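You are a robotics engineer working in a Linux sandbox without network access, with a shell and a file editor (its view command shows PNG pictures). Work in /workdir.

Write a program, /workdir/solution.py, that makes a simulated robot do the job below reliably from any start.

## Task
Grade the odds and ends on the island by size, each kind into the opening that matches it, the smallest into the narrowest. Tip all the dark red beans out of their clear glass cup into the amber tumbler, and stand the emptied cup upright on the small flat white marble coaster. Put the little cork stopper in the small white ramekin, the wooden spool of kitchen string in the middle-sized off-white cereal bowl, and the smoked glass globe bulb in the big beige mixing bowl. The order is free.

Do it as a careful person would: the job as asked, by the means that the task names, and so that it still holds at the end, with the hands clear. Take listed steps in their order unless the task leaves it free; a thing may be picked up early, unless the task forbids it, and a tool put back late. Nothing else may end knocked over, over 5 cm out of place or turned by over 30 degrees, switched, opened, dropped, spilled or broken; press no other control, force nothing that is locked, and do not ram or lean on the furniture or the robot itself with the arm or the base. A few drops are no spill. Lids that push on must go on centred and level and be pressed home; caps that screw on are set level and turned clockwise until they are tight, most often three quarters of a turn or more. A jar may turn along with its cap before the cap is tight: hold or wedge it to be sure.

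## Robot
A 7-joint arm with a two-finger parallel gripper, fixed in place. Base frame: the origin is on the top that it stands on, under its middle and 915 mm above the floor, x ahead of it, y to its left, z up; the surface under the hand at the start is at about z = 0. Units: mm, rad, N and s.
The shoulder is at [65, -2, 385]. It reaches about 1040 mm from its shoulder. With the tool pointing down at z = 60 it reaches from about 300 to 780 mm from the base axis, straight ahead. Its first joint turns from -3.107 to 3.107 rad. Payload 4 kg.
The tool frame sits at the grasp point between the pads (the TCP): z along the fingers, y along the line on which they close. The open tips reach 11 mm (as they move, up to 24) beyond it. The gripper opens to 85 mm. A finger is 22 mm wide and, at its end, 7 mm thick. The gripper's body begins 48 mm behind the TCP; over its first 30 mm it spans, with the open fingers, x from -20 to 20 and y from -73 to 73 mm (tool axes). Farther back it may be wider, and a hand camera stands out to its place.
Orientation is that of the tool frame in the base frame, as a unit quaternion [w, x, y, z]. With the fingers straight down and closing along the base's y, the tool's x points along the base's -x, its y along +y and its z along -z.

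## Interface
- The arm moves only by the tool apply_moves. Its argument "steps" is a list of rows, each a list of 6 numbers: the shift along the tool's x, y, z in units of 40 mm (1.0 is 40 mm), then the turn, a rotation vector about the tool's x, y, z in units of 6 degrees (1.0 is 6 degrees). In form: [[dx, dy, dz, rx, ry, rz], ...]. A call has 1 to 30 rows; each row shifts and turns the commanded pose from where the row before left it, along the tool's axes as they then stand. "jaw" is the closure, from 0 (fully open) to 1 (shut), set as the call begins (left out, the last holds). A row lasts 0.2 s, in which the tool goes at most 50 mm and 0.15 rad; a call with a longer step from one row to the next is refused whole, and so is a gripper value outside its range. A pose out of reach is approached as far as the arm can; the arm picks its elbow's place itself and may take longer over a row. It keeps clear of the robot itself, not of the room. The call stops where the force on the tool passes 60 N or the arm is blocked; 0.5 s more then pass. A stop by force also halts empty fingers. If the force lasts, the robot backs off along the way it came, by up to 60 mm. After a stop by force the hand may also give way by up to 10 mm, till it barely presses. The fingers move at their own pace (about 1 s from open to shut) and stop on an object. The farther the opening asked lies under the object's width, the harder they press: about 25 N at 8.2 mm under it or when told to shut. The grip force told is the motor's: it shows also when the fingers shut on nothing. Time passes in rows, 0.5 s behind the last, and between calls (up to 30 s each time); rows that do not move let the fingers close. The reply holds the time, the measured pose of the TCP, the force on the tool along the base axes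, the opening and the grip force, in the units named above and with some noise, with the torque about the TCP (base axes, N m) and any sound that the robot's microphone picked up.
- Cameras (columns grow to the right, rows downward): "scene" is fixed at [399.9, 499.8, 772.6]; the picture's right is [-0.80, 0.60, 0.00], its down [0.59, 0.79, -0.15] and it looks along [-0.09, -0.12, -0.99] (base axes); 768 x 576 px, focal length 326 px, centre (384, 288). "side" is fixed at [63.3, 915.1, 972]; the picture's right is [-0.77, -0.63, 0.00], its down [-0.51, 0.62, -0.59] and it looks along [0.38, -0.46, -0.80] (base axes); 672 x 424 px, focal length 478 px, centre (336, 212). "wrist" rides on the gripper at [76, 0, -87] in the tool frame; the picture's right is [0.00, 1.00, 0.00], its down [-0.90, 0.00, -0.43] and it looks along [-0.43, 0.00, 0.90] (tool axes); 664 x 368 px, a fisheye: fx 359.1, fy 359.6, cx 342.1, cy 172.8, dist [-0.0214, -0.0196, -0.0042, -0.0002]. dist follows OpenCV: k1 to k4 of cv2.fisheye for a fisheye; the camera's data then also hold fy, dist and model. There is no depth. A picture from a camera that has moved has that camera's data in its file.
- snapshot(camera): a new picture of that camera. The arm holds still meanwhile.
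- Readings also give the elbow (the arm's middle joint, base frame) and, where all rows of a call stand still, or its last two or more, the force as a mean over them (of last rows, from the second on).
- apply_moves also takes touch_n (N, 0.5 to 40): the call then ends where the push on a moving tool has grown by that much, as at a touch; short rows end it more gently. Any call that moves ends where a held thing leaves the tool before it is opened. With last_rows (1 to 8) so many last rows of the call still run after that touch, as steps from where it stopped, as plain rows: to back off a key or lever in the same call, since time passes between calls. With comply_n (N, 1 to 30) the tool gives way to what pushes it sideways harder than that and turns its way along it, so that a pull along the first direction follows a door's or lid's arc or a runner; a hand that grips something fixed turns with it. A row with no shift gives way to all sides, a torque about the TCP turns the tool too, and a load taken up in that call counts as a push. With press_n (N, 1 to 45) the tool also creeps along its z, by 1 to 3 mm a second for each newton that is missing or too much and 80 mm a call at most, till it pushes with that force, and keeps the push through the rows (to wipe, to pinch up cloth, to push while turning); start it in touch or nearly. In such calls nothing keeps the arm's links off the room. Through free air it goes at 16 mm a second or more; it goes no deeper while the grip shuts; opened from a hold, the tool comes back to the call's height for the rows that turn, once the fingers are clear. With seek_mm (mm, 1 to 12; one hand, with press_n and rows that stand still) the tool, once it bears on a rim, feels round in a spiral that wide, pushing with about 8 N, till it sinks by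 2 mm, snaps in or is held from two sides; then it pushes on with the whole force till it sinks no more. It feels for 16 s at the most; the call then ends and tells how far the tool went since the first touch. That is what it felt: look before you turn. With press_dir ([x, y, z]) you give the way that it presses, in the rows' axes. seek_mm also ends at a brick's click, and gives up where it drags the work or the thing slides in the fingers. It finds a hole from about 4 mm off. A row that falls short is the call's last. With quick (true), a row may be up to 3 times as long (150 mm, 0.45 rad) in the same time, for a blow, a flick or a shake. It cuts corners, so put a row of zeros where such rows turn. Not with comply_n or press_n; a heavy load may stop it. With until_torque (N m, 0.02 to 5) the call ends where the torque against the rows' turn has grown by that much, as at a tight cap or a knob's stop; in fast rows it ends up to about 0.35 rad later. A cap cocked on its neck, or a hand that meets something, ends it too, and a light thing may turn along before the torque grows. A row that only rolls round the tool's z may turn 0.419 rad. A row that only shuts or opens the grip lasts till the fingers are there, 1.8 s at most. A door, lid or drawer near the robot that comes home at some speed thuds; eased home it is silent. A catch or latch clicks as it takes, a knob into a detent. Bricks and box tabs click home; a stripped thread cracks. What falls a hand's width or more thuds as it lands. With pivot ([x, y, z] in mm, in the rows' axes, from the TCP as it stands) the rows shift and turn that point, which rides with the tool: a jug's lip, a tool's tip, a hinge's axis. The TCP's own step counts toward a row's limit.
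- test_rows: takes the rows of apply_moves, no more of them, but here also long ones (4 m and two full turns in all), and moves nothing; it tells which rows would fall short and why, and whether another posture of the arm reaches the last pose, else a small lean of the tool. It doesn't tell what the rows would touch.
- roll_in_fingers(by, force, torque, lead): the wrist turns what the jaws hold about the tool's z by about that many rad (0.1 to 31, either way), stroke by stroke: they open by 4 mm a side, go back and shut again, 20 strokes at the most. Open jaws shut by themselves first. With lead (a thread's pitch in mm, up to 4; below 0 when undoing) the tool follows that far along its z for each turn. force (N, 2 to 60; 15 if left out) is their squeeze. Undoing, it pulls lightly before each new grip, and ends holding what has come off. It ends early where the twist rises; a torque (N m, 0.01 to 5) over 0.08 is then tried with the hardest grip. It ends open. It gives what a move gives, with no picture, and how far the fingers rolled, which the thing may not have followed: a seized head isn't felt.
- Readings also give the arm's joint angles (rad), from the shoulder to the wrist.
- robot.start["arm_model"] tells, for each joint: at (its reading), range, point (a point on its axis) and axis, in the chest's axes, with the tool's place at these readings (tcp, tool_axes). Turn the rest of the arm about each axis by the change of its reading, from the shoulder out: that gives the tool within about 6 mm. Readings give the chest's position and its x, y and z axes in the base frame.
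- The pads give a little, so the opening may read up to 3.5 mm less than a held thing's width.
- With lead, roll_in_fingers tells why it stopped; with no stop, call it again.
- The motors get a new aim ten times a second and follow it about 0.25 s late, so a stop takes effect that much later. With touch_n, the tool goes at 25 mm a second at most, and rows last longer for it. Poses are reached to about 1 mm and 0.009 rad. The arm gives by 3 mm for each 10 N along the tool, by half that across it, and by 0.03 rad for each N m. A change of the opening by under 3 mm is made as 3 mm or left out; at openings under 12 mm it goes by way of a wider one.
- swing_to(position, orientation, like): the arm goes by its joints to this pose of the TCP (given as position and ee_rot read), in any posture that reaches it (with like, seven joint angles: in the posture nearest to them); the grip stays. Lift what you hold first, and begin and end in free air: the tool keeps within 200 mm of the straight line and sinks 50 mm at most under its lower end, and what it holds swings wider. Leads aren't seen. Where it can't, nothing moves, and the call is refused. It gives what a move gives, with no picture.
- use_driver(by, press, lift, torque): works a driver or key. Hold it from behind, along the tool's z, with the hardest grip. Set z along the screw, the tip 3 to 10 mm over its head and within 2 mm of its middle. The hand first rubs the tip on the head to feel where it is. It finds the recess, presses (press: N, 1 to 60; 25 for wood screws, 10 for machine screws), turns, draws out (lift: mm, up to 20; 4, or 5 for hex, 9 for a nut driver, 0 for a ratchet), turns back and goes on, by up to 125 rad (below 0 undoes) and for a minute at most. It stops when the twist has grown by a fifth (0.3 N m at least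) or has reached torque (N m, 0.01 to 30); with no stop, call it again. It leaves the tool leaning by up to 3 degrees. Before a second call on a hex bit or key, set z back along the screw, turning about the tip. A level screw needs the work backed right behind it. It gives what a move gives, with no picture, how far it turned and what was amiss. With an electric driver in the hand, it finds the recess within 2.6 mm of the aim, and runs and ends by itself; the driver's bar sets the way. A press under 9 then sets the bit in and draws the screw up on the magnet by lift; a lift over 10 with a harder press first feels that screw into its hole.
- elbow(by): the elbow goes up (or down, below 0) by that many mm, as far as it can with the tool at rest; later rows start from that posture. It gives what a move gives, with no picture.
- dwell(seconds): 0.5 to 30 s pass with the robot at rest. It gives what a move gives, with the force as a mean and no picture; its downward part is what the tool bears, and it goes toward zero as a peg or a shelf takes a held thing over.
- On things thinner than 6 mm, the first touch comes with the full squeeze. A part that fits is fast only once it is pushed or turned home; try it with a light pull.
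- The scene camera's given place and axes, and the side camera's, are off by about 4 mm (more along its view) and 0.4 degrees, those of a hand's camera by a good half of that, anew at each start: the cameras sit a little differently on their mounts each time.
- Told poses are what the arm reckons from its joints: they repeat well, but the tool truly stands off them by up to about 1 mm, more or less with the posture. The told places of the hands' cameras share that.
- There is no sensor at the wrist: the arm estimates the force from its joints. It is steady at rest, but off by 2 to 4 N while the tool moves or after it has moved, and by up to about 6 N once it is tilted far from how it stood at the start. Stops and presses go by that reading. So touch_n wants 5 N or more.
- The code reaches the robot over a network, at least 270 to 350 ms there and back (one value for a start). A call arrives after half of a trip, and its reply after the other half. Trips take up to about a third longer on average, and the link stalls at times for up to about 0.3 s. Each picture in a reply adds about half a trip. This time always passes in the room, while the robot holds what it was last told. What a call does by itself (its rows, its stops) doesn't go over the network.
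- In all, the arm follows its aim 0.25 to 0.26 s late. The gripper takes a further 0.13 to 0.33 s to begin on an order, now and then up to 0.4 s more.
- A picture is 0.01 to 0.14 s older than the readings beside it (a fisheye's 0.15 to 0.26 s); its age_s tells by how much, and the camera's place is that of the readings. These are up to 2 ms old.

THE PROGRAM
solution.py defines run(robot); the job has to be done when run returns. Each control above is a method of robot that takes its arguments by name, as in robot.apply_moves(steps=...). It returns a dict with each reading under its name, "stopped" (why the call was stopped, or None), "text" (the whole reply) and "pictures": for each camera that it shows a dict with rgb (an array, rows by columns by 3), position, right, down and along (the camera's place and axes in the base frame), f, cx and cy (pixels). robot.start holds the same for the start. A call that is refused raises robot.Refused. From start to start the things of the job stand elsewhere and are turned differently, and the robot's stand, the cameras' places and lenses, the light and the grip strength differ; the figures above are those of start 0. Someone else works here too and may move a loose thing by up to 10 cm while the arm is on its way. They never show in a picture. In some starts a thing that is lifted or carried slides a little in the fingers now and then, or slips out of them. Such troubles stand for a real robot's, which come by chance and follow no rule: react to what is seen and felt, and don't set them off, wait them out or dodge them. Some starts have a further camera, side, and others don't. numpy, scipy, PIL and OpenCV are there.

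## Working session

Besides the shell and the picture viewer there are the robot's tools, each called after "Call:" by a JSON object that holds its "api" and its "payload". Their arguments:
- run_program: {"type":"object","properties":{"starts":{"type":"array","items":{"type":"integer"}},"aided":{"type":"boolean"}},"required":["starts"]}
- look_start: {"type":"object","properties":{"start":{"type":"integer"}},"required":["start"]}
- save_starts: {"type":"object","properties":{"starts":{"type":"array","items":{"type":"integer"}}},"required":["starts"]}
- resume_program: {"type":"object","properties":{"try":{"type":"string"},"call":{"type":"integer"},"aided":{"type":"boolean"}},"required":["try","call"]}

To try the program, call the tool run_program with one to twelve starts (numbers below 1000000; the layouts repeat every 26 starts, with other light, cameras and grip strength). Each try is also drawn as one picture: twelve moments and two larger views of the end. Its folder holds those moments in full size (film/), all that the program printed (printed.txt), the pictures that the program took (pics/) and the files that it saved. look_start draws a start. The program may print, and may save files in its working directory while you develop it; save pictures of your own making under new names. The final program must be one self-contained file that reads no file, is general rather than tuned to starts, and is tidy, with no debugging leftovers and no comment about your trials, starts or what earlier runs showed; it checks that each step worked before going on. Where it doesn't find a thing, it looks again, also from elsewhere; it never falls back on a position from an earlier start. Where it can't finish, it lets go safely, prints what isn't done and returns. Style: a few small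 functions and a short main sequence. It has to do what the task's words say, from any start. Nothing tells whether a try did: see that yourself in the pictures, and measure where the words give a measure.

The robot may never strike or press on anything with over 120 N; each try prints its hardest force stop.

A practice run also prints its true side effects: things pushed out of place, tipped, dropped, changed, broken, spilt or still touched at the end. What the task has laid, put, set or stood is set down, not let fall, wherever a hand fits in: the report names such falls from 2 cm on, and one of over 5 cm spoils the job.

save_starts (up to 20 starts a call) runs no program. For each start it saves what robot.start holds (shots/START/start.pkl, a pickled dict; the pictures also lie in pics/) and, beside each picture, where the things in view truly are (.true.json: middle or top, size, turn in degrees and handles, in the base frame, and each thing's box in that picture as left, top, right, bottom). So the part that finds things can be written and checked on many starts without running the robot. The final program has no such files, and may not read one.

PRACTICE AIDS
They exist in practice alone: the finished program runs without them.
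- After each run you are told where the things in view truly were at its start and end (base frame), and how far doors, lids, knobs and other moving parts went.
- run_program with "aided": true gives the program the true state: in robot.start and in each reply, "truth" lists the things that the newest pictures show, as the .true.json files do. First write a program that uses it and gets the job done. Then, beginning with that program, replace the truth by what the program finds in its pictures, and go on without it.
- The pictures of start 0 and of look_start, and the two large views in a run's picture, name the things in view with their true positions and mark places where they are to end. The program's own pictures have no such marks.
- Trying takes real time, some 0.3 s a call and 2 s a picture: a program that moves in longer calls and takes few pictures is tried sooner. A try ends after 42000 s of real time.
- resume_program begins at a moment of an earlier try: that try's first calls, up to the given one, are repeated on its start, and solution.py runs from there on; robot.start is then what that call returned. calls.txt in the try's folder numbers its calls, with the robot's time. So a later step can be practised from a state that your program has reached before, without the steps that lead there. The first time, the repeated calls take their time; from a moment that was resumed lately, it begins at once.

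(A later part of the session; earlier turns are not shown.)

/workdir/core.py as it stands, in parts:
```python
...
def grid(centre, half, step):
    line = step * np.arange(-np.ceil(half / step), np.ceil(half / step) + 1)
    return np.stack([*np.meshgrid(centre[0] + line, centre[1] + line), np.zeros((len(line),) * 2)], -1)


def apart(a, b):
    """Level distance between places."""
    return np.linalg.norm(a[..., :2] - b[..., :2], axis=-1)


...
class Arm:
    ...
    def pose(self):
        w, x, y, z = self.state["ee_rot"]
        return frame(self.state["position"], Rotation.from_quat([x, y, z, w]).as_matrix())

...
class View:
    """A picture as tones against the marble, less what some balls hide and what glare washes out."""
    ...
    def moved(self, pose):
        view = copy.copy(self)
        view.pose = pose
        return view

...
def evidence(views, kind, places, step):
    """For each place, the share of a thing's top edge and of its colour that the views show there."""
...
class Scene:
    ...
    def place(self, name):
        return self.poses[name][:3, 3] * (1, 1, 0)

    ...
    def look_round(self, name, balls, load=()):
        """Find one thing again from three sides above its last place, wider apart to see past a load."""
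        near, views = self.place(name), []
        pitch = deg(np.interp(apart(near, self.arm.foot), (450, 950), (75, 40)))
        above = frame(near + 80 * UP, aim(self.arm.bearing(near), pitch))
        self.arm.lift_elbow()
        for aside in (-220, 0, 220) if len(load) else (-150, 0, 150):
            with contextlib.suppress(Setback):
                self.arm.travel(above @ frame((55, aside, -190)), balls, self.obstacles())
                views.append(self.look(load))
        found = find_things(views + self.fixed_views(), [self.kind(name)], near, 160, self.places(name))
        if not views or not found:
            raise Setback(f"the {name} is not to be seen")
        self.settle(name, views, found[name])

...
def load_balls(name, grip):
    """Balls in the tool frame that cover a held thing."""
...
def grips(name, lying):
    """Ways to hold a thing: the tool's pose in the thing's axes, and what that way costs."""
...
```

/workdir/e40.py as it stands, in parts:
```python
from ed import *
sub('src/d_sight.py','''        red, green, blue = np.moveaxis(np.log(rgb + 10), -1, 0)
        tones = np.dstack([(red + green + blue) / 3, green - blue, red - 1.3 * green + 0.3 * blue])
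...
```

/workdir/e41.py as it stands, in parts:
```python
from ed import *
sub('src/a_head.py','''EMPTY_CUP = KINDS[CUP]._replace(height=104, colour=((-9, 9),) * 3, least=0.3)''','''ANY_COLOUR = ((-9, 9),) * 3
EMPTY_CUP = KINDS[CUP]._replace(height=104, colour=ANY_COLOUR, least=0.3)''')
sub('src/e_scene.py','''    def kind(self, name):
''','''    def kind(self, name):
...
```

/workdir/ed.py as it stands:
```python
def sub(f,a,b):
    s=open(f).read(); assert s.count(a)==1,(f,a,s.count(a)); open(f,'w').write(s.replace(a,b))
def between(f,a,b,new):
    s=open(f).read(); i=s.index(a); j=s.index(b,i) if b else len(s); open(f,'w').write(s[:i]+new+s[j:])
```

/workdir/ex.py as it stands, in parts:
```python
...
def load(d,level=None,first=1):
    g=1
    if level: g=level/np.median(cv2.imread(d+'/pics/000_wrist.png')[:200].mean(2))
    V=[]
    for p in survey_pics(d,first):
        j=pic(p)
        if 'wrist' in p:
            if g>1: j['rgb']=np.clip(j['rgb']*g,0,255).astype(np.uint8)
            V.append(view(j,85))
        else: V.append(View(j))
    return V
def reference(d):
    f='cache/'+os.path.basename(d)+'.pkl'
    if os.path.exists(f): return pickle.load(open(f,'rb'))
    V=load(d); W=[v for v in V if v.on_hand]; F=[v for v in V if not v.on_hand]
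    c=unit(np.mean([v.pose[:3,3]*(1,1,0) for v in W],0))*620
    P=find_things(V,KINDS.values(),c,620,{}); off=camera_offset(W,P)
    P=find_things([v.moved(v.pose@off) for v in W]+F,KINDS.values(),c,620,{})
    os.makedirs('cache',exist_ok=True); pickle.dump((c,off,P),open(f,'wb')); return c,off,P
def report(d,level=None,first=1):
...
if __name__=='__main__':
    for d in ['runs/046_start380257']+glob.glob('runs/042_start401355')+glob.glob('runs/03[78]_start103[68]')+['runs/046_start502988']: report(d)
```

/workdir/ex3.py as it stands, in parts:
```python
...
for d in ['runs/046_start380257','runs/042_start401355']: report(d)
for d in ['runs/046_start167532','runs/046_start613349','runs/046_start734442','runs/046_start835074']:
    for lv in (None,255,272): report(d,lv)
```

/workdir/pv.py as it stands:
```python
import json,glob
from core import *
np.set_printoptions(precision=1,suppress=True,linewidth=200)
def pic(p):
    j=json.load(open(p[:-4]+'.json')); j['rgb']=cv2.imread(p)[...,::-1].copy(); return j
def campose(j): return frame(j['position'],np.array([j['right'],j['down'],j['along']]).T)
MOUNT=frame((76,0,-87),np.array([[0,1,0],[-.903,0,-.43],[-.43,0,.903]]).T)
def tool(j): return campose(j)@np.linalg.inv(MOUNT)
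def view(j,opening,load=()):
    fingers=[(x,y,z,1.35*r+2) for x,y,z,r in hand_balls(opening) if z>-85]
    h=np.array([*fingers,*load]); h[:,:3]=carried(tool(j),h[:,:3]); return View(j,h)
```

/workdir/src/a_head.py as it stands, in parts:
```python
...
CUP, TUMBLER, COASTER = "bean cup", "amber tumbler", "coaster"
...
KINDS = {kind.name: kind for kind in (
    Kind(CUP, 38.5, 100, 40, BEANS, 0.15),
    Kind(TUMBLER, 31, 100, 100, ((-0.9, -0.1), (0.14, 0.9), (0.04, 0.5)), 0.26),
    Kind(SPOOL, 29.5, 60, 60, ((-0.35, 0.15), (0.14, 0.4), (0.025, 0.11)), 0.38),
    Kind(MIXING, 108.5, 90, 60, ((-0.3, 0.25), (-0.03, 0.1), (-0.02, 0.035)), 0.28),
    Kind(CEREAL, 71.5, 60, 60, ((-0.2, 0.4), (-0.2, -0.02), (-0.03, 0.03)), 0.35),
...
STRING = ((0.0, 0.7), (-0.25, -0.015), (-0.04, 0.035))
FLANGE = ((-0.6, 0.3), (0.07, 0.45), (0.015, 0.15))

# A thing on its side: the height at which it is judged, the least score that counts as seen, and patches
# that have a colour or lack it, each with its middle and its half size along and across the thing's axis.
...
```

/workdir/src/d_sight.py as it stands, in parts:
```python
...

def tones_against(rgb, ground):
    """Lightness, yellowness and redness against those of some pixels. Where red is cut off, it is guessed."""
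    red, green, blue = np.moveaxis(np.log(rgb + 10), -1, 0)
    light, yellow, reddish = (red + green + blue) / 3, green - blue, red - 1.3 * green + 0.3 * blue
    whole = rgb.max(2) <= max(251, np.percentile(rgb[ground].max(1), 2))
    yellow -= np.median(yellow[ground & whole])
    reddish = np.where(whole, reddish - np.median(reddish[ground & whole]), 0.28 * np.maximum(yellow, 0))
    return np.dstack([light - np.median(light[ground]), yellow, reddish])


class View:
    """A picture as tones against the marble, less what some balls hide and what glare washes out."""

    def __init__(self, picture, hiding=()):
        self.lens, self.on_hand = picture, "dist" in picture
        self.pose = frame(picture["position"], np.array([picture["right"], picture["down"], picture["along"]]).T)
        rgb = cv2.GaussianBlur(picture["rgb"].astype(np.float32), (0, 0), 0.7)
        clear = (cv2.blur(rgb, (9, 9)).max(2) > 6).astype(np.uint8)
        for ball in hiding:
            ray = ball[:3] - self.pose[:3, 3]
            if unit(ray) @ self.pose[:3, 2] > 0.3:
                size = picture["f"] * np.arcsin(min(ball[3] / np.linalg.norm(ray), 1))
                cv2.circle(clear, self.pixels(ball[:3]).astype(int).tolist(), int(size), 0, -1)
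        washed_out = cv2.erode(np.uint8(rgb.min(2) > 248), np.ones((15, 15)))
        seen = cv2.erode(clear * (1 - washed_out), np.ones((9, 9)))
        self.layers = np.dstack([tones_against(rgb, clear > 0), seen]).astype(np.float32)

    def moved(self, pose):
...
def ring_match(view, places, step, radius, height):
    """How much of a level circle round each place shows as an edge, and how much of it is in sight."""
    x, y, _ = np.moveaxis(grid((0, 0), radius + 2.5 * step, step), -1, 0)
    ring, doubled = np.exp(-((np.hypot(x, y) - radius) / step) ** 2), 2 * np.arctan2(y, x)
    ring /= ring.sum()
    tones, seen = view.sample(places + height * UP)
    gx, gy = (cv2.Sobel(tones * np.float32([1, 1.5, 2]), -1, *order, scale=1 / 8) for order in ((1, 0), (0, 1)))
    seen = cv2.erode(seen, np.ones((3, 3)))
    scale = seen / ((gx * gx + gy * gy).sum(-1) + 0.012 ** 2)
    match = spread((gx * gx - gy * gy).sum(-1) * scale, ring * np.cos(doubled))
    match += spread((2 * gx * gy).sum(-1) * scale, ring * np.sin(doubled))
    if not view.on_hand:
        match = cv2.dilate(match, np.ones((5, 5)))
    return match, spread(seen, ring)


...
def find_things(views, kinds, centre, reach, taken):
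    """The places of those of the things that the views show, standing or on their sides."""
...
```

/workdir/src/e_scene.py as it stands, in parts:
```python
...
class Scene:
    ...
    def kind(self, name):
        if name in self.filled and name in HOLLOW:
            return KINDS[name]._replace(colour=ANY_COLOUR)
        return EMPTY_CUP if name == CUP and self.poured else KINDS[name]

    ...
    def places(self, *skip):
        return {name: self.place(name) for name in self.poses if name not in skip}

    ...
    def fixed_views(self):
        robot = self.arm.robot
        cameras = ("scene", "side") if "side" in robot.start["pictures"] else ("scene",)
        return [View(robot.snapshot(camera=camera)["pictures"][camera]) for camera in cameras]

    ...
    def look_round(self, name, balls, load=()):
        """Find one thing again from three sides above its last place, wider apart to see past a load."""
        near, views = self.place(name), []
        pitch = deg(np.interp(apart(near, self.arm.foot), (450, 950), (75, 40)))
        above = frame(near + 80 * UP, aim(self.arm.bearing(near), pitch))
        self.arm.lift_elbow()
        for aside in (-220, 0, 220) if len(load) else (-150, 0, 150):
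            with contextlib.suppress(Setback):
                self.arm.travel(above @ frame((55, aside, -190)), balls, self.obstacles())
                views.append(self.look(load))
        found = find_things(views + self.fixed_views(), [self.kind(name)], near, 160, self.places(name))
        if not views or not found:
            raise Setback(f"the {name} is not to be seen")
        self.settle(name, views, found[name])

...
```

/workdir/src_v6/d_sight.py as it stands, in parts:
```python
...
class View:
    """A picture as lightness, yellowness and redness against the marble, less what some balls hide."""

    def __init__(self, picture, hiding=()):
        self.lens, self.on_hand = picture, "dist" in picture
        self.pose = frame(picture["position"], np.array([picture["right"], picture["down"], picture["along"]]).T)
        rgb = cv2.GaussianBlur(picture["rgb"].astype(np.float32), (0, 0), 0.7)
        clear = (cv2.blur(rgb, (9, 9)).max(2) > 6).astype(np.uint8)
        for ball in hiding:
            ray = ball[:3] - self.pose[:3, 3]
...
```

View /workdir/v/a.png

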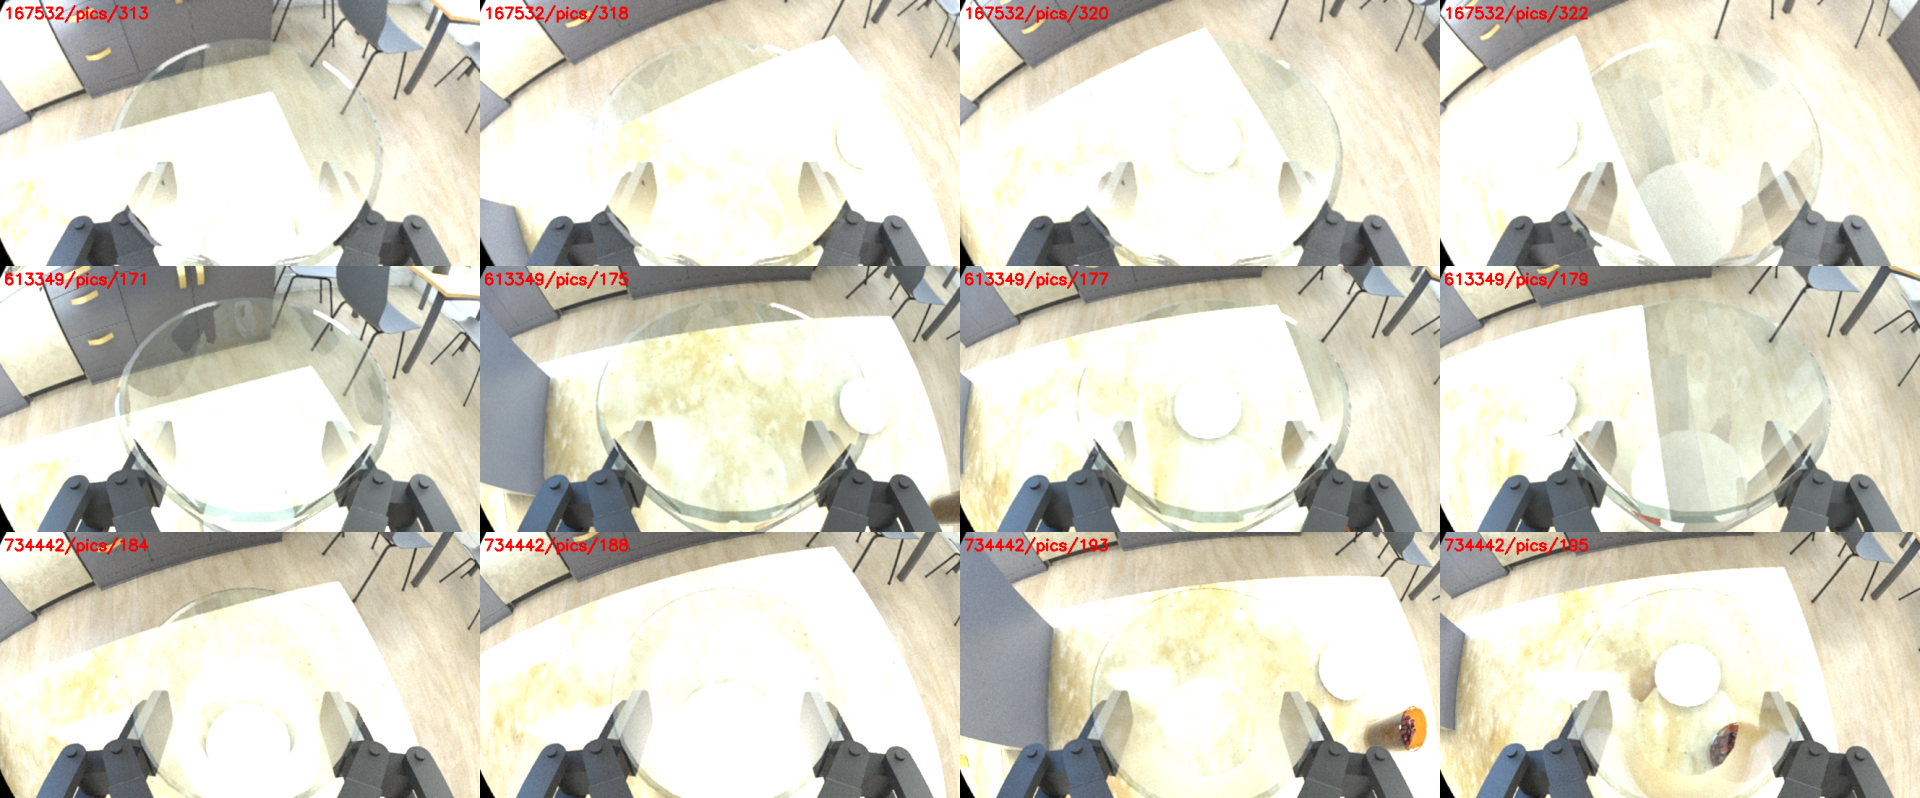

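```bash
cd /workdir && cat > ex8.py <<'E'
from ex import *
for d,ks in (('runs/047_start167532',(318,320,322)),('runs/047_start613349',(175,177,179)),('runs/047_start734442',(193,195,197))):
    c,off,P=reference(d.replace('047','046'))
    for lv in (None,245,265):
        g=lv/np.median(cv2.imread(d+'/pics/000_wrist.png')[:200].mean(2)) if lv else 1; V=[]
        for k in ks:
            j=pic(f'{d}/pics/{k}_wrist.png'); j['rgb']=np.clip(j['rgb']*g,0,255).astype(np.uint8)
            v=view(j,75,load_balls(CUP,grips(CUP,False)[2][0])); V.append(v.moved(v.pose@off))
        V+=[View(pic(p)) for k in (1,2) for p in glob.glob(f'{d}/pics/{ks[-1]+k}_s*.png')]
        k=KINDS[COASTER]; places=grid(P[COASTER],220,3); e,col=evidence(V,k,places,3); sc=e*(0.15+col)
        t=sc*(apart(places,P[COASTER])<10); i=np.unravel_index(t.argmax(),t.shape)
        print(d,lv,len(V),f'{t[i]/k.least:.2f} e {e[i]:.2f} c {col[i]:.2f} false {(sc*(apart(places,P[COASTER])>25)).max()/k.least:.2f}')
E
python ex8.py; python - <<'E'
from pv import *
j=pic('runs/046_start380257/pics/114_wrist.png'); print(j['rgb'][130:136,250:260].min(2)); print(j['rgb'][130:136,250:260].max(2))
E
```

```text
runs/047_start167532 None 5 1.28 e 0.60 c 0.66 false 0.27
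runs/047_start167532 245 5 0.28 e 0.33 c 0.17 false 0.42
runs/047_start167532 265 5 0.26 e 0.36 c 0.12 false 0.35
runs/047_start613349 None 5 1.39 e 0.63 c 0.69 false 0.52
runs/047_start613349 245 5 0.85 e 0.55 c 0.44 false 0.59
runs/047_start613349 265 5 0.53 e 0.39 c 0.36 false 0.59
[[230 232 232 228 231 233 234 232 235 238]
 [224 225 232 231 232 237 236 233 237 241]
 [223 219 224 225 228 232 238 241 243 244]
 [220 219 222 223 225 229 233 238 240 245]
 [217 218 224 226 227 228 232 236 240 249]
 [217 220 225 224 223 223 230 231 237 244]]
[[255 255 255 253 255 255 254 252 252 254]
 [254 253 255 255 255 255 255 255 254 255]
 [254 252 255 253 255 255 255 255 255 255]
 [254 254 255 254 254 253 255 255 254 253]
 [255 255 255 255 255 254 254 255 255 255]
 [255 255 255 255 254 253 255 253 253 252]]Traceback (most recent call last):
  File "/workdir/ex8.py", line 7, in <module>
    j=pic(f'{d}/pics/{k}_wrist.png'); j['rgb']=np.clip(j['rgb']*g,0,255).astype(np.uint8)
  File "/workdir/pv.py", line 5, in pic
    j=json.load(open(p[:-4]+'.json')); j['rgb']=cv2.imread(p)[...,::-1].copy(); return j
                ~~~~^^^^^^^^^^^^^^^^
FileNotFoundError: [Errno 2] No such file or directory: 'runs/047_start734442/pics/197_wrist.json'
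```

```bash
cd /workdir && cat > e42.py <<'E'
from ed import *
between('src/d_sight.py','def tones_against','class View','''def tones_against(rgb, ground):
    """Lightness, yellowness and redness against those of some pixels, and the lightness that is mere glare."""
    red, green, blue = np.moveaxis(np.log(rgb + 10), -1, 0)
    light, yellow, reddish = (red + green + blue) / 3, green - blue, red - 1.3 * green + 0.3 * blue
    level, unclipped = np.median(light[ground]), rgb.max(2) <= max(GLARE, np.percentile(rgb[ground].max(1), 2))
    yellow -= np.median(yellow[ground & unclipped])
    reddish -= np.median(reddish[ground & unclipped])
    reddish[~unclipped] = 0.28 * np.maximum(yellow[~unclipped], 0)  # the hue of wood
    return np.dstack([light - level, yellow, reddish]), np.log(GLARE + 10) - level


''')
sub('src/d_sight.py','''        washed_out = cv2.erode(np.uint8(rgb.min(2) > 248), np.ones((15, 15)))
        seen = cv2.erode(clear * (1 - washed_out), np.ones((9, 9)))
        self.layers = np.dstack([tones_against(rgb, clear > 0), seen]).astype(np.float32)
''','''        tones, self.glare = tones_against(rgb, clear > 0)
        self.layers = np.dstack([tones, cv2.erode(clear, np.ones((9, 9)))]).astype(np.float32)
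''')
sub('src/d_sight.py','less what some balls hide and what glare washes out.','less what some balls hide.')
sub('src/d_sight.py','''    seen = cv2.erode(seen, np.ones((3, 3)))
''','''    seen = cv2.erode(seen, np.ones((3, 3))) * (cv2.erode(tones[..., 0], np.ones((3, 3))) < view.glare)
''')
sub('src/a_head.py','''FLANGE = ((-0.6, 0.3), (0.07, 0.45), (0.015, 0.15))
''','''FLANGE = ((-0.6, 0.3), (0.07, 0.45), (0.015, 0.15))
GLARE = 250  # the pixel value over which a colour channel counts as clipped
''')
E
python e42.py; python build.py; sed -i 's/(193,195,197)/(193,195,198)/' ex8.py; ls runs/047_start734442/pics/19*wrist.png; python ex8.py; cat > ex9.py <<'E'
from ex import *
T=[('runs/046_start380257',None),('runs/042_start401355',None)]+[(d,l) for d in ['runs/046_start167532','runs/046_start613349','runs/046_start734442','runs/046_start835074'] for l in (None,255,272)]
for d,l in T[int(sys.argv[1])::2]: report(d,l)
E
python ex9.py 0 > A.txt & python ex9.py 1 > B.txt; wait; cat A.txt B.txt | sort
```

```text
runs/047_start734442/pics/193_wrist.png
runs/047_start734442/pics/195_wrist.png
runs/047_start734442/pics/198_wrist.png
runs/047_start167532 None 5 1.28 e 0.60 c 0.66 false 0.27
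runs/047_start167532 245 5 0.93 e 0.43 c 0.66 false 0.64
runs/047_start167532 265 5 0.65 e 0.39 c 0.48 false 0.57
runs/047_start613349 None 5 1.48 e 0.63 c 0.74 false 0.52
runs/047_start613349 245 5 1.35 e 0.56 c 0.77 false 0.79
runs/047_start613349 265 5 1.23 e 0.50 c 0.78 false 0.89
runs/047_start734442 None 5 2.02 e 0.74 c 0.89 false 0.40
runs/047_start734442 245 5 1.95 e 0.71 c 0.89 false 0.72
runs/047_start734442 265 5 1.81 e 0.69 c 0.85 false 0.70
042_401355 None  bean 3.65/0.81(0.6,0.8)  ambe 2.66/0.25(0.7,0.9)  spoo 2.41/0.38(0.8,0.9)  mixi 2.07/1.23(0.7,0.7)  cere 1.92/0.99(0.7,0.8)  rame 2.06/0.92(0.7,0.9)  coas 2.10/0.72(0.8,0.9)  bulb 2.55/1.19(0.5,0.6)  cork 2.01/0.46(0.6,0.9) 
046_167532 255  bean 3.62/0.52(0.6,0.8)  ambe 2.58/0.36(0.7,0.8)  spoo 0.94/0.70(0.4,0.7)! mixi 1.26/0.64(0.6,0.4)  cere 1.97/0.92(0.7,0.8)  rame 1.97/1.35(0.7,0.9)  coas 1.28/0.55(0.7,0.5)  bulb 1.90/1.15(0.5,0.4)  cork 1.51/0.80(0.6,0.6) 
046_167532 272  bean 3.38/0.52(0.5,0.8)  ambe 2.55/0.36(0.7,0.8)  spoo 0.83/0.70(0.4,0.7)! mixi 1.23/0.63(0.6,0.4)  cere 1.88/0.99(0.7,0.8)  rame 1.73/0.94(0.7,0.8)  coas 0.79/0.44(0.7,0.3)! bulb 1.78/1.10(0.5,0.4)  cork 1.64/0.80(0.6,0.7) 
046_167532 None  bean 3.73/0.52(0.6,0.8)  ambe 2.62/0.36(0.7,0.8)  spoo 1.23/0.70(0.6,0.7)  mixi 2.19/1.13(0.6,0.8)  cere 1.98/0.97(0.8,0.7)  rame 2.08/0.89(0.8,0.9)  coas 2.29/0.53(0.8,0.9)  bulb 2.04/1.24(0.5,0.5)  cork 2.16/0.80(0.6,0.9) 
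046_380257 None  bean 2.35/0.74(0.4,0.8)  ambe 2.75/0.70(0.7,0.9)  spoo 2.23/0.30(0.8,0.9)  mixi 1.85/1.00(0.7,0.6)  cere 2.22/1.14(0.8,0.8)  rame 1.98/1.19(0.8,0.8)  coas 1.92/0.68(0.8,0.8)  bulb 2.39/1.65(0.5,0.6)  cork 1.69/0.62(0.6,0.6) 
046_613349 255  bean 2.97/0.74(0.5,0.8)  ambe 2.76/0.23(0.7,0.9)  spoo 1.78/0.39(0.7,0.8)  mixi 1.74/0.99(0.7,0.6)  cere 1.94/0.99(0.8,0.7)  rame 1.87/1.57(0.8,0.7)  coas 1.99/0.96(0.8,0.8)  bulb 2.25/1.32(0.5,0.5)  cork 1.85/0.56(0.6,0.8) 
046_613349 272  bean 2.85/0.66(0.5,0.8)  ambe 2.78/0.23(0.7,0.9)  spoo 1.68/0.38(0.7,0.8)  mixi 1.59/0.98(0.7,0.5)  cere 1.92/0.96(0.8,0.7)  rame 1.83/1.64(0.8,0.7)  coas 1.58/0.92(0.8,0.6)  bulb 2.19/1.29(0.5,0.5)  cork 1.71/0.50(0.6,0.7) 
046_613349 None  bean 3.06/0.76(0.5,0.8)  ambe 2.78/0.23(0.7,0.9)  spoo 1.83/0.36(0.7,0.8)  mixi 2.14/1.10(0.7,0.7)  cere 1.98/0.98(0.8,0.7)  rame 2.00/1.02(0.8,0.8)  coas 2.29/0.88(0.8,0.9)  bulb 2.22/1.29(0.5,0.5)  cork 2.18/0.61(0.6,0.9) 
046_734442 255  bean 2.36/0.54(0.4,0.8)  ambe 2.66/0.32(0.7,0.9)  spoo 2.39/0.40(0.8,0.9)  mixi 1.61/0.91(0.6,0.5)  cere 2.04/1.06(0.7,0.8)  rame 2.11/0.98(0.8,0.9)  coas 1.58/0.96(0.7,0.7)  bulb 2.59/1.35(0.5,0.6)  cork 1.93/0.52(0.6,0.8) 
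046_734442 272  bean 2.36/0.50(0.4,0.8)  ambe 2.66/0.32(0.7,0.9)  spoo 2.35/0.33(0.8,0.9)  mixi 1.38/0.73(0.6,0.5)  cere 1.99/1.08(0.7,0.8)  rame 2.07/1.00(0.8,0.9)  coas 1.24/0.86(0.7,0.5)  bulb 2.46/1.27(0.5,0.5)  cork 1.90/0.42(0.6,0.8) 
046_734442 None  bean 2.55/0.54(0.4,0.8)  ambe 2.67/0.30(0.7,0.9)  spoo 2.38/0.35(0.8,0.9)  mixi 1.97/0.98(0.6,0.7)  cere 2.04/0.91(0.7,0.8)  rame 2.24/0.85(0.8,0.9)  coas 2.10/0.67(0.8,0.9)  bulb 2.60/1.26(0.5,0.6)  cork 2.31/0.54(0.6,0.9) 
046_835074 255  bean 2.28/0.71(0.4,0.8)  ambe 2.23/0.51(0.6,0.8)  spoo 1.81/0.26(0.7,0.9)  mixi 1.95/1.08(0.7,0.6)  cere 2.13/1.06(0.8,0.8)  rame 1.89/1.63(0.7,0.9)  coas 2.03/0.69(0.8,0.8)  bulb 1.92/1.27(0.4,0.5)  cork 1.65/0.69(0.6,0.7) 
046_835074 272  bean 2.11/0.65(0.3,0.8)  ambe 2.19/0.51(0.6,0.8)  spoo 1.81/0.24(0.7,0.9)  mixi 1.49/0.84(0.7,0.4)  cere 2.13/1.06(0.8,0.8)  rame 1.86/1.69(0.7,0.9)  coas 1.75/0.65(0.8,0.7)  bulb 1.88/1.24(0.4,0.5)  cork 1.40/0.69(0.6,0.5) 
046_835074 None  bean 2.26/0.68(0.4,0.8)  ambe 2.30/0.52(0.6,0.8)  spoo 1.79/0.27(0.7,0.8)  mixi 2.40/1.24(0.7,0.8)  cere 2.01/1.04(0.8,0.8)  rame 1.92/1.05(0.7,0.9)  coas 2.30/0.59(0.8,0.9)  bulb 1.88/1.11(0.4,0.5)  cork 2.17/0.66(0.6,0.9) 
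```

```bash
cd /workdir && cat > e43.py <<'E'
from ed import *
sub('src/d_sight.py','''    seen = cv2.erode(seen, np.ones((3, 3))) * (cv2.erode(tones[..., 0], np.ones((3, 3))) < view.glare)
''','''    washed_out = np.float32(cv2.erode(tones[..., 0], np.ones((3, 3))) > view.glare)
    seen = cv2.erode(seen, np.ones((3, 3))) * (1 - 0.7 * washed_out)
''')
sub('src/e_scene.py','''        found = find_things(views + self.fixed_views(), [self.kind(name)], near, 160, self.places(name))
''','''        kind = self.kind(name)._replace(least=self.kind(name).least * (0.75 if len(load) else 1))
        found = find_things(views + self.fixed_views(), [kind], near, 160, self.places(name))
''')
E
python e43.py; python build.py; python ex8.py; python ex9.py 0 > A.txt & python ex9.py 1 > B.txt; wait; cat A.txt B.txt | sort | sed 's/bean.*mixi/mixi/; s/bulb.*//'
```

```text
runs/047_start167532 None 5 1.28 e 0.60 c 0.66 false 0.27
runs/047_start167532 245 5 0.81 e 0.38 c 0.66 false 0.55
runs/047_start167532 265 5 0.51 e 0.31 c 0.48 false 0.42
runs/047_start613349 None 5 1.46 e 0.62 c 0.74 false 0.51
runs/047_start613349 245 5 1.30 e 0.54 c 0.77 false 0.64
runs/047_start613349 265 5 1.09 e 0.44 c 0.78 false 0.70
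runs/047_start734442 None 5 2.02 e 0.74 c 0.89 false 0.40
runs/047_start734442 245 5 1.85 e 0.67 c 0.89 false 0.57
runs/047_start734442 265 5 1.62 e 0.62 c 0.85 false 0.54
042_401355 None  mixi 2.06/1.22(0.7,0.7)  cere 1.90/0.98(0.7,0.8)  rame 2.03/0.86(0.7,0.9)  coas 2.04/0.71(0.7,0.9)  
046_167532 255  mixi 1.22/0.60(0.6,0.4)  cere 1.77/0.92(0.7,0.8)  rame 1.66/0.92(0.6,0.9)  coas 1.02/0.44(0.6,0.5)  
046_167532 272  mixi 1.15/0.57(0.6,0.4)  cere 1.58/0.89(0.6,0.8)  rame 1.34/0.67(0.5,0.8)  coas 0.57/0.43(0.5,0.3)! 
046_167532 None  mixi 2.19/1.13(0.6,0.8)  cere 1.98/0.97(0.8,0.7)  rame 2.08/0.89(0.8,0.9)  coas 2.29/0.53(0.8,0.9)  
046_380257 None  mixi 1.85/0.99(0.7,0.6)  cere 2.14/1.10(0.8,0.8)  rame 1.94/1.06(0.8,0.8)  coas 1.84/0.62(0.8,0.8)  
046_613349 255  mixi 1.71/0.95(0.7,0.6)  cere 1.89/0.95(0.8,0.7)  rame 1.78/1.20(0.8,0.7)  coas 1.79/0.83(0.7,0.8)  
046_613349 272  mixi 1.50/0.88(0.6,0.5)  cere 1.82/0.86(0.7,0.7)  rame 1.68/1.07(0.7,0.7)  coas 1.34/0.80(0.6,0.6)  
046_613349 None  mixi 2.13/1.09(0.7,0.7)  cere 1.97/0.98(0.8,0.7)  rame 1.99/0.99(0.8,0.8)  coas 2.27/0.82(0.8,0.9)  
046_734442 255  mixi 1.53/0.87(0.6,0.5)  cere 1.96/0.90(0.7,0.8)  rame 2.02/0.83(0.8,0.9)  coas 1.44/0.83(0.7,0.7)  
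046_734442 272  mixi 1.28/0.69(0.6,0.5)  cere 1.84/0.86(0.7,0.8)  rame 1.88/0.86(0.7,0.9)  coas 1.08/0.70(0.6,0.5)  
046_734442 None  mixi 1.97/0.98(0.6,0.7)  cere 2.04/0.91(0.7,0.8)  rame 2.23/0.85(0.8,0.9)  coas 2.10/0.64(0.8,0.9)  
046_835074 255  mixi 1.95/1.04(0.7,0.6)  cere 2.08/1.02(0.8,0.8)  rame 1.78/1.34(0.7,0.9)  coas 1.92/0.59(0.8,0.8)  
046_835074 272  mixi 1.47/0.79(0.7,0.4)  cere 2.03/1.01(0.7,0.8)  rame 1.66/1.25(0.6,0.9)  coas 1.53/0.56(0.7,0.7)  
046_835074 None  mixi 2.40/1.24(0.7,0.8)  cere 2.01/1.04(0.8,0.8)  rame 1.92/1.04(0.7,0.9)  coas 2.30/0.59(0.8,0.9)  
```

```bash
cd /workdir && cat > e44.py <<'E'
from ed import *
sub('src/e_scene.py','''        kind = self.kind(name)._replace(least=self.kind(name).least * (0.75 if len(load) else 1))
''','''        if len(load):
            kind = kind._replace(least=0.75 * kind.least)
''')
sub('src/e_scene.py','''        near, views = self.place(name), []
''','''        kind, near, views = self.kind(name), self.place(name), []
''')
sub('src/d_sight.py','''  # the hue of wood''','''  # where red is clipped, yellow is taken for tan''')
E
python e44.py; python build.py; cp core.py solution.py; awk 'length>120' solution.py; python -m pyflakes solution.py; wc -l solution.py; diff solution_v6.py solution.py; cat src/c_arm.py
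```

```text
1283 solution.py
42c42,43
< EMPTY_CUP = KINDS[CUP]._replace(height=104, colour=((-9, 9),) * 3, least=0.3)  # on the top or on the coaster
---
> ANY_COLOUR = ((-9, 9),) * 3
> EMPTY_CUP = KINDS[CUP]._replace(height=104, colour=ANY_COLOUR, least=0.3)  # on the top or on the coaster
46a48
> GLARE = 250  # the pixel value over which a colour channel counts as clipped
404a407,417
> def tones_against(rgb, ground):
>     """Lightness, yellowness and redness against those of some pixels, and the lightness that is mere glare."""
>     red, green, blue = np.moveaxis(np.log(rgb + 10), -1, 0)
>     light, yellow, reddish = (red + green + blue) / 3, green - blue, red - 1.3 * green + 0.3 * blue
>     level, unclipped = np.median(light[ground]), rgb.max(2) <= max(GLARE, np.percentile(rgb[ground].max(1), 2))
>     yellow -= np.median(yellow[ground & unclipped])
>     reddish -= np.median(reddish[ground & unclipped])
>     reddish[~unclipped] = 0.28 * np.maximum(yellow[~unclipped], 0)  # where red is clipped, yellow is taken for tan
>     return np.dstack([light - level, yellow, reddish]), np.log(GLARE + 10) - level
> 
> 
406c419
<     """A picture as lightness, yellowness and redness against the marble, less what some balls hide."""
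---
>     """A picture as tones against the marble, less what some balls hide."""
418,420c431
<         red, green, blue = np.moveaxis(np.log(rgb + 10), -1, 0)
<         tones = np.dstack([(red + green + blue) / 3, green - blue, red - 1.3 * green + 0.3 * blue])
<         tones -= np.median(tones[clear > 0], 0)
---
>         tones, self.glare = tones_against(rgb, clear > 0)
470c481,482
<     seen = cv2.erode(seen, np.ones((3, 3)))
---
>     washed_out = np.float32(cv2.erode(tones[..., 0], np.ones((3, 3))) > view.glare)
>     seen = cv2.erode(seen, np.ones((3, 3))) * (1 - 0.7 * washed_out)
696a709,710
>         if name in self.filled and name in HOLLOW:
>             return KINDS[name]._replace(colour=ANY_COLOUR)
776,777c790,792
<             if CUP in found and self.support(found[CUP]) == COASTER:
<                 found[COASTER] = self.place(COASTER)  # the cup that was stood on it covers it
---
>             for name, target in PLACE_FOR.items():
>                 if name in found and self.support(found[name]) == target:
>                     found[target] = self.place(target)  # the thing covers it
817c832
<         near, views = self.place(name), []
---
>         kind, near, views = self.kind(name), self.place(name), []
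825c840,842
<         found = find_things(views + self.fixed_views(), [self.kind(name)], near, 160, self.places(name))
---
>         if len(load):
>             kind = kind._replace(least=0.75 * kind.least)
>         found = find_things(views + self.fixed_views(), [kind], near, 160, self.places(name))
# ---------------------------------------------------------------- the arm

def tip_reach(opening):
    return 24 - 13 * (opening / 85) ** 3


def hand_balls(opening):
    """Balls (x, y, z, radius in the tool frame) that cover the hand and the wrist."""
    half, tip = opening / 2, tip_reach(opening)
    side = [(x, half + 3, z, 5) for x in (-7, 7) for z in (tip - 4, tip - 16, tip - 28)]
    side += [(0, half + 10, tip - 45, 14), (0, 0.45 * half + 42, -55, 14), (0, 55, -80, 16),
             (0, 0.4 * half + 14, -60, 19), (55, 28, -160, 22), (-43, 9, -93, 12), (-43, 9, -114, 12)]
    middle = [(0, 0, -105, 38), (80, 0, -94, 23), (55, 0, -160, 22), (0, 0, -285, 48), (0, 0, -315, 52)]
    middle += [(0, 0, z, 41) for z in range(-135, -260, -30)]
    return np.array(side + [(x, -y, z, r) for x, y, z, r in side] + middle, float)


def gaps(points, radii, tubes):
    """The least distance from balls to upright tubes (x, y, inner radius, outer radius, top)."""
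    least = np.full(points.shape[:-2], 1000.0)
    low, high = points.reshape(-1, 3).min(0) - 150, points.reshape(-1, 3).max(0) + 150
    for x, y, inner, outer, top in tubes:
        if low[0] < x < high[0] and low[1] < y < high[1]:
            out = np.hypot(points[..., 0] - x, points[..., 1] - y)
            across, above = np.maximum(out - outer, inner - out if inner else -outer), points[..., 2] - top
            away = np.hypot(np.maximum(across, 0), np.maximum(above, 0)) + np.minimum(np.maximum(across, above), 0)
            least = np.minimum(least, (away - radii).min(-1))
    return least


class Arm:
    """The robot's moves, with a model of its joints to try a move out before making it."""

    def __init__(self, robot):
        self.robot, self.state = robot, robot.start
        model = robot.start["arm_model"]
        points = np.array(model["point"])
        self.shoulder = np.array([*points[0][:2], points[1][2]]) + robot.start["chest position"]
        self.foot = self.shoulder * (1, 1, 0)
        self.upper = np.linalg.norm(points[3] - points[1])
        self.fore = np.linalg.norm(points[5] - points[3])
        self.hand = np.linalg.norm(model["tcp"] - points[5])
        self.limits = np.array(model["range"])
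        self.laden = False

    @property
    def pose(self):
        w, x, y, z = self.state["ee_rot"]
        return frame(self.state["position"], Rotation.from_quat([x, y, z, w]).as_matrix())

    @property
    def angles(self):
        return np.array(self.state["joint angles"])

    @property
    def opening(self):
        return self.state["opening"]

    def bearing(self, place):
        return azimuth(place - self.foot)

    def posture(self, pose):
        """Elbow-up joint angles for tool poses."""
        x, y, z = np.moveaxis(pose[..., :3, 3] - self.hand * pose[..., :3, 2] - self.shoulder, -1, 0)
        cosine = (x * x + y * y + z * z - self.upper ** 2 - self.fore ** 2) / (2 * self.upper * self.fore)
        base, bend = np.arctan2(y, x), np.arccos(np.clip(cosine, -1, 0.999))
        lean = np.arctan2(np.hypot(x, y), z) - np.arctan2(np.sin(bend), self.upper / self.fore + np.cos(bend))
        wrist = np.swapaxes(yaw(base) @ nod(lean + bend), -1, -2) @ pose[..., :3, :3] @ yaw(np.pi)
        sign = np.where(wrist[..., 2, 0] > 0, -1, 1)
        twist = -np.arctan2(sign * wrist[..., 1, 2], sign * wrist[..., 0, 2])
        flex = sign * np.arccos(np.clip(wrist[..., 2, 2], -1, 1))
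        last = -np.arctan2(sign * wrist[..., 2, 1], -sign * wrist[..., 2, 0])
        return np.stack([base, lean, 0 * lean, bend, twist, flex, last], -1)

    def chain(self, angles):
        """The tool's pose, and each joint's place and axis."""
        lengths = (0, 0, self.upper, 0, self.fore, 0, self.hand)
        directions = np.array([UP, (0, 1, 0), -UP, (0, 1, 0), -UP, (0, 1, 0), -UP])
        place, axes, places, lines = np.zeros(angles.shape[:-1] + (3,)) + self.shoulder, np.eye(3), [], []
        for k, (length, direction) in enumerate(zip(lengths, directions)):
            axes = axes @ turn(direction, angles[..., k])
            places.append(place)
            lines.append(axes @ direction)
            place = place + length * axes[..., 2]
        return frame(place, axes @ yaw(np.pi)), np.stack(places, -2), np.stack(lines, -2)

    def strain(self, angles):
        """By how many N m the arm's weight passes the shoulder's limit."""
        pose, places, lines = self.chain(angles)
        ends = np.stack([places[..., 3, :], places[..., 5, :], pose[..., :3, 3]], -1) - self.shoulder[:, None]
        moment = np.cross(ends @ (1.98, 1.98, 1.11), -9.81e-3 * UP)
        return np.maximum((moment * lines[..., 1, :]).sum(-1) - SHOULDER_LIMIT, 0)

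    def follow(self, angles, paths):
        """The joint angles along paths (paths x steps x 4 x 4) when the joints move as little as they can."""
        trail, misses = [], []
        for goal in np.swapaxes(paths, 0, 1):
            for _ in range(4):
                pose, places, lines = self.chain(angles)
                miss = np.c_[(goal - pose)[:, :3, 3] / 300, spin(goal[:, :3, :3] @ np.swapaxes(pose[:, :3, :3], 1, 2))]
                rates = np.concatenate([np.cross(lines, pose[:, None, :3, 3] - places) / 300, lines], -1)
                step = rates @ np.linalg.solve(np.swapaxes(rates, 1, 2) @ rates + 1e-3 * np.eye(6), miss[..., None])
                angles = angles + np.clip(step[..., 0], -0.4, 0.4)
            trail.append(angles)
            misses.append(300 * np.linalg.norm(miss, axis=1))
        return np.stack(trail, 1), np.max(misses, 0)

    def approaches(self, goals):
        """The joint angles on the way from where the arm is to each goal."""
        arcs = np.array([self.arc(goal, 0) for goal in goals])
        return self.follow(np.tile(self.angles, (len(goals), 1)), arcs)[0]

    def awkwardness(self, trail):
        """What it costs that joints near their limits, the wrist nears the column or the elbow swings low."""
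        places = self.chain(trail)[1]
        slack = np.minimum(trail - self.limits[:, 0], self.limits[:, 1] - trail).min(-1)
        slack = np.minimum(slack, trail[..., 3] - 0.15)
        costs = [np.maximum(20 - 150 * slack, 6 - 15 * slack), 150 - apart(places[..., 5, :], self.foot),
                 10 * (np.abs(trail[..., 2]) - 0.8), (380 - places[..., 3, 2]) / 25]
        return np.maximum(costs, 0).max(-1).sum(0)

    def merit(self, paths, balls, obstacles, from_here=False, strain_cost=0):
        """A score for each path: roughly the room left round the arm in mm, less what is hard on the joints."""
        lead = self.approaches(paths[:, 0]) if from_here else self.posture(paths[:, :1])
        trail, miss = self.follow(lead[:, -1], paths)
        places = self.chain(trail)[1]
        forearm = np.linspace(places[..., 5, :], places[..., 3, :], len(FOREARM), axis=-2)
        points, radii = np.concatenate([carried(paths, balls[:, :3]), forearm], -2), np.r_[balls[:, 3], FOREARM]
        above_top = (points[..., 2] - radii)[..., radii > 10].min(-1)
        room = np.minimum(gaps(points, radii, obstacles), above_top).min(-1)
        cost = self.awkwardness(trail) + 0.5 * from_here * self.awkwardness(lead) + 10 * np.maximum(miss - 2, 0)
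        cost += strain_cost * self.strain(trail).max(-1) ** 2
        return np.interp(room, (-100, 4, 13, 48), (-200, 4, 13, 22)) - cost

    def drawn_in(self, poses):
        """Poses moved level toward the base, as far as it takes to reach them."""
        wrist = poses[..., :3, 3] - self.hand * poses[..., :3, 2] - self.shoulder
        farthest = np.sqrt(np.maximum((0.99 * (self.upper + self.fore)) ** 2 - wrist[..., 2] ** 2, 0))
        return frame(np.minimum(farthest / apart(wrist, 0 * UP) - 1, 0)[..., None] * wrist * (1, 1, 0)) @ poses

    def arc(self, goal, height, count=24):
        """A way to the goal: up to a height, round the base, and down."""
        bearings = [self.bearing(pose[:3, 3]) for pose in (self.pose, goal)]
        first, last = np.linalg.inv(frame(self.foot, yaw(bearings))) @ [self.pose, goal]
        share = np.linspace(0, 1, count)
        axes = first[:3, :3] @ turn(spin(first[:3, :3].T @ last[:3, :3]), share)
        places = np.linspace(first[:3, 3], last[:3, 3], count)
        way = frame(self.foot, yaw(np.linspace(*bearings, count))) @ frame(places, axes)
        way[:, 2, 3] = np.maximum(way[:, 2, 3], height)
        way = self.drawn_in(way)
        return np.concatenate([[(way[0] + self.pose) / 2], way, [(way[-1] + goal) / 2, goal]])

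    def send(self, poses, step, twist=0.12, **options):
        """Take the tool through poses, lifting the elbow whenever it swings low; what stopped it, if anything did."""
        ahead = np.reshape(poses, (-1, 4, 4))
        while len(ahead):
            stations = subdivided([self.pose, *ahead], step, twist)
            trail = self.follow(self.angles[None], stations[None, 1:31])[0][0]
            low = (np.abs(trail[:, 2]) > 0.9) & (self.chain(trail)[1][:, 3, 2] < 400)
            count = min(max(low.argmax() + 1, 4) if low.any() else 30, len(trail))
            moves = np.linalg.inv(stations[:count]) @ stations[1:count + 1]
            rows = np.c_[moves[:, :3, 3] / 40, np.degrees(spin(moves[:, :3, :3])) / 6]
            self.state = self.robot.apply_moves(steps=rows.tolist(), **options)
            if self.state["stopped"]:
                return self.state["stopped"]
            ahead = stations[count + 1:]
            if np.linalg.norm((self.pose - stations[count])[:3, 3]) > 15:
                return "the arm fell short"
            if low.any():
                self.lift_elbow()
        return None

    def glide(self, poses, step, twist=0.12, **options):
        """Take the tool through poses, and make sure that it arrives."""
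        stopped = self.send(poses, step, twist, **options)
        if stopped:
            raise Setback(f"a move was cut short ({stopped})")

    def travel(self, goal, balls, obstacles):
        """Go to the goal on the lowest arc that keeps clear."""
        heights = np.arange(100, 460, 40)
        ways = np.array([self.arc(goal, height) for height in heights])
        scores = self.merit(ways, balls, obstacles, True, 3 * self.laden)
        if scores.max() + 1.5 * self.awkwardness(self.angles[None]) < -25:
            raise Setback("there is no clear way")
        way = ways[np.argmax(scores - 0.02 * heights)]
        kept = [self.pose, way[1]] if way[1, 2, 3] > self.pose[2, 3] + 5 else [self.pose]
        for pose in way[2:-3]:
            turned = np.linalg.norm(spin(kept[-1][:3, :3].T @ pose[:3, :3]))
            if apart(pose[:3, 3], kept[-1][:3, 3]) > 60 or turned > 0.2:
                kept.append(pose)
        kept += [way[-3], goal] if way[-3, 2, 3] > goal[2, 3] + 5 else [goal]
        self.glide(kept[1:], *(18, 0.06) if self.laden else (40, 0.12))

    def lift_elbow(self):
        if abs(self.angles[2]) > 0.45 and not (self.laden and self.strain(self.posture(self.pose)) > 0.5):
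            self.state = self.robot.elbow(by=300)

    def reach(self, goal, obstacles):
        """Take the empty hand to the goal, untwisting the wrist high up if it would arrive wound up."""
        self.lift_elbow()
        like, arrival = self.posture(goal), self.approaches([goal])[0, -1]
        if np.abs(arrival[4:]).max() > 2.2 and np.abs(arrival - like).max() > 1.5:
            self.untwist(goal)
        self.travel(goal, hand_balls(85), obstacles)
        self.lift_elbow()

    def untwist(self, goal):
        """Swing to high over the goal, into the posture that suits it."""
        high = self.drawn_in(raised(goal, max(300 - goal[2, 3], 0)))
        self.rise(300)
        self.swing(high, self.follow(self.posture(goal)[None], np.linspace(goal, high, 6)[None])[0][0, -1])

    def swing(self, pose, like):
        x, y, z, w = Rotation.from_matrix(pose[:3, :3]).as_quat().tolist()
        try:
            self.state = self.robot.swing_to(
                position=pose[:3, 3].tolist(), orientation=[w, x, y, z], like=like.tolist())
        except self.robot.Refused:
            self.state = self.robot.elbow(by=300)

    def rise(self, height, step=40):
        """Go straight up to a height; a load at full stretch is drawn in until the shoulder bears it."""
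        inward = 28 * self.laden * self.strain(self.angles) * heading(self.bearing(self.pose[:3, 3]))
        if inward.any():
            self.glide([raised(self.pose, 10), frame(10 * UP - inward) @ self.pose], 3)
        if self.pose[2, 3] < height - 2:
            self.glide(self.drawn_in(raised(self.pose, height - self.pose[2, 3])), step)

    def jaws(self, opening):
        self.state = self.robot.apply_moves(steps=[[0.0] * 6], jaw=closure(opening))


def closure(opening):
    return float(np.clip(1 - opening / 85, 0, 1))
python3.13: No module named pyflakes
```

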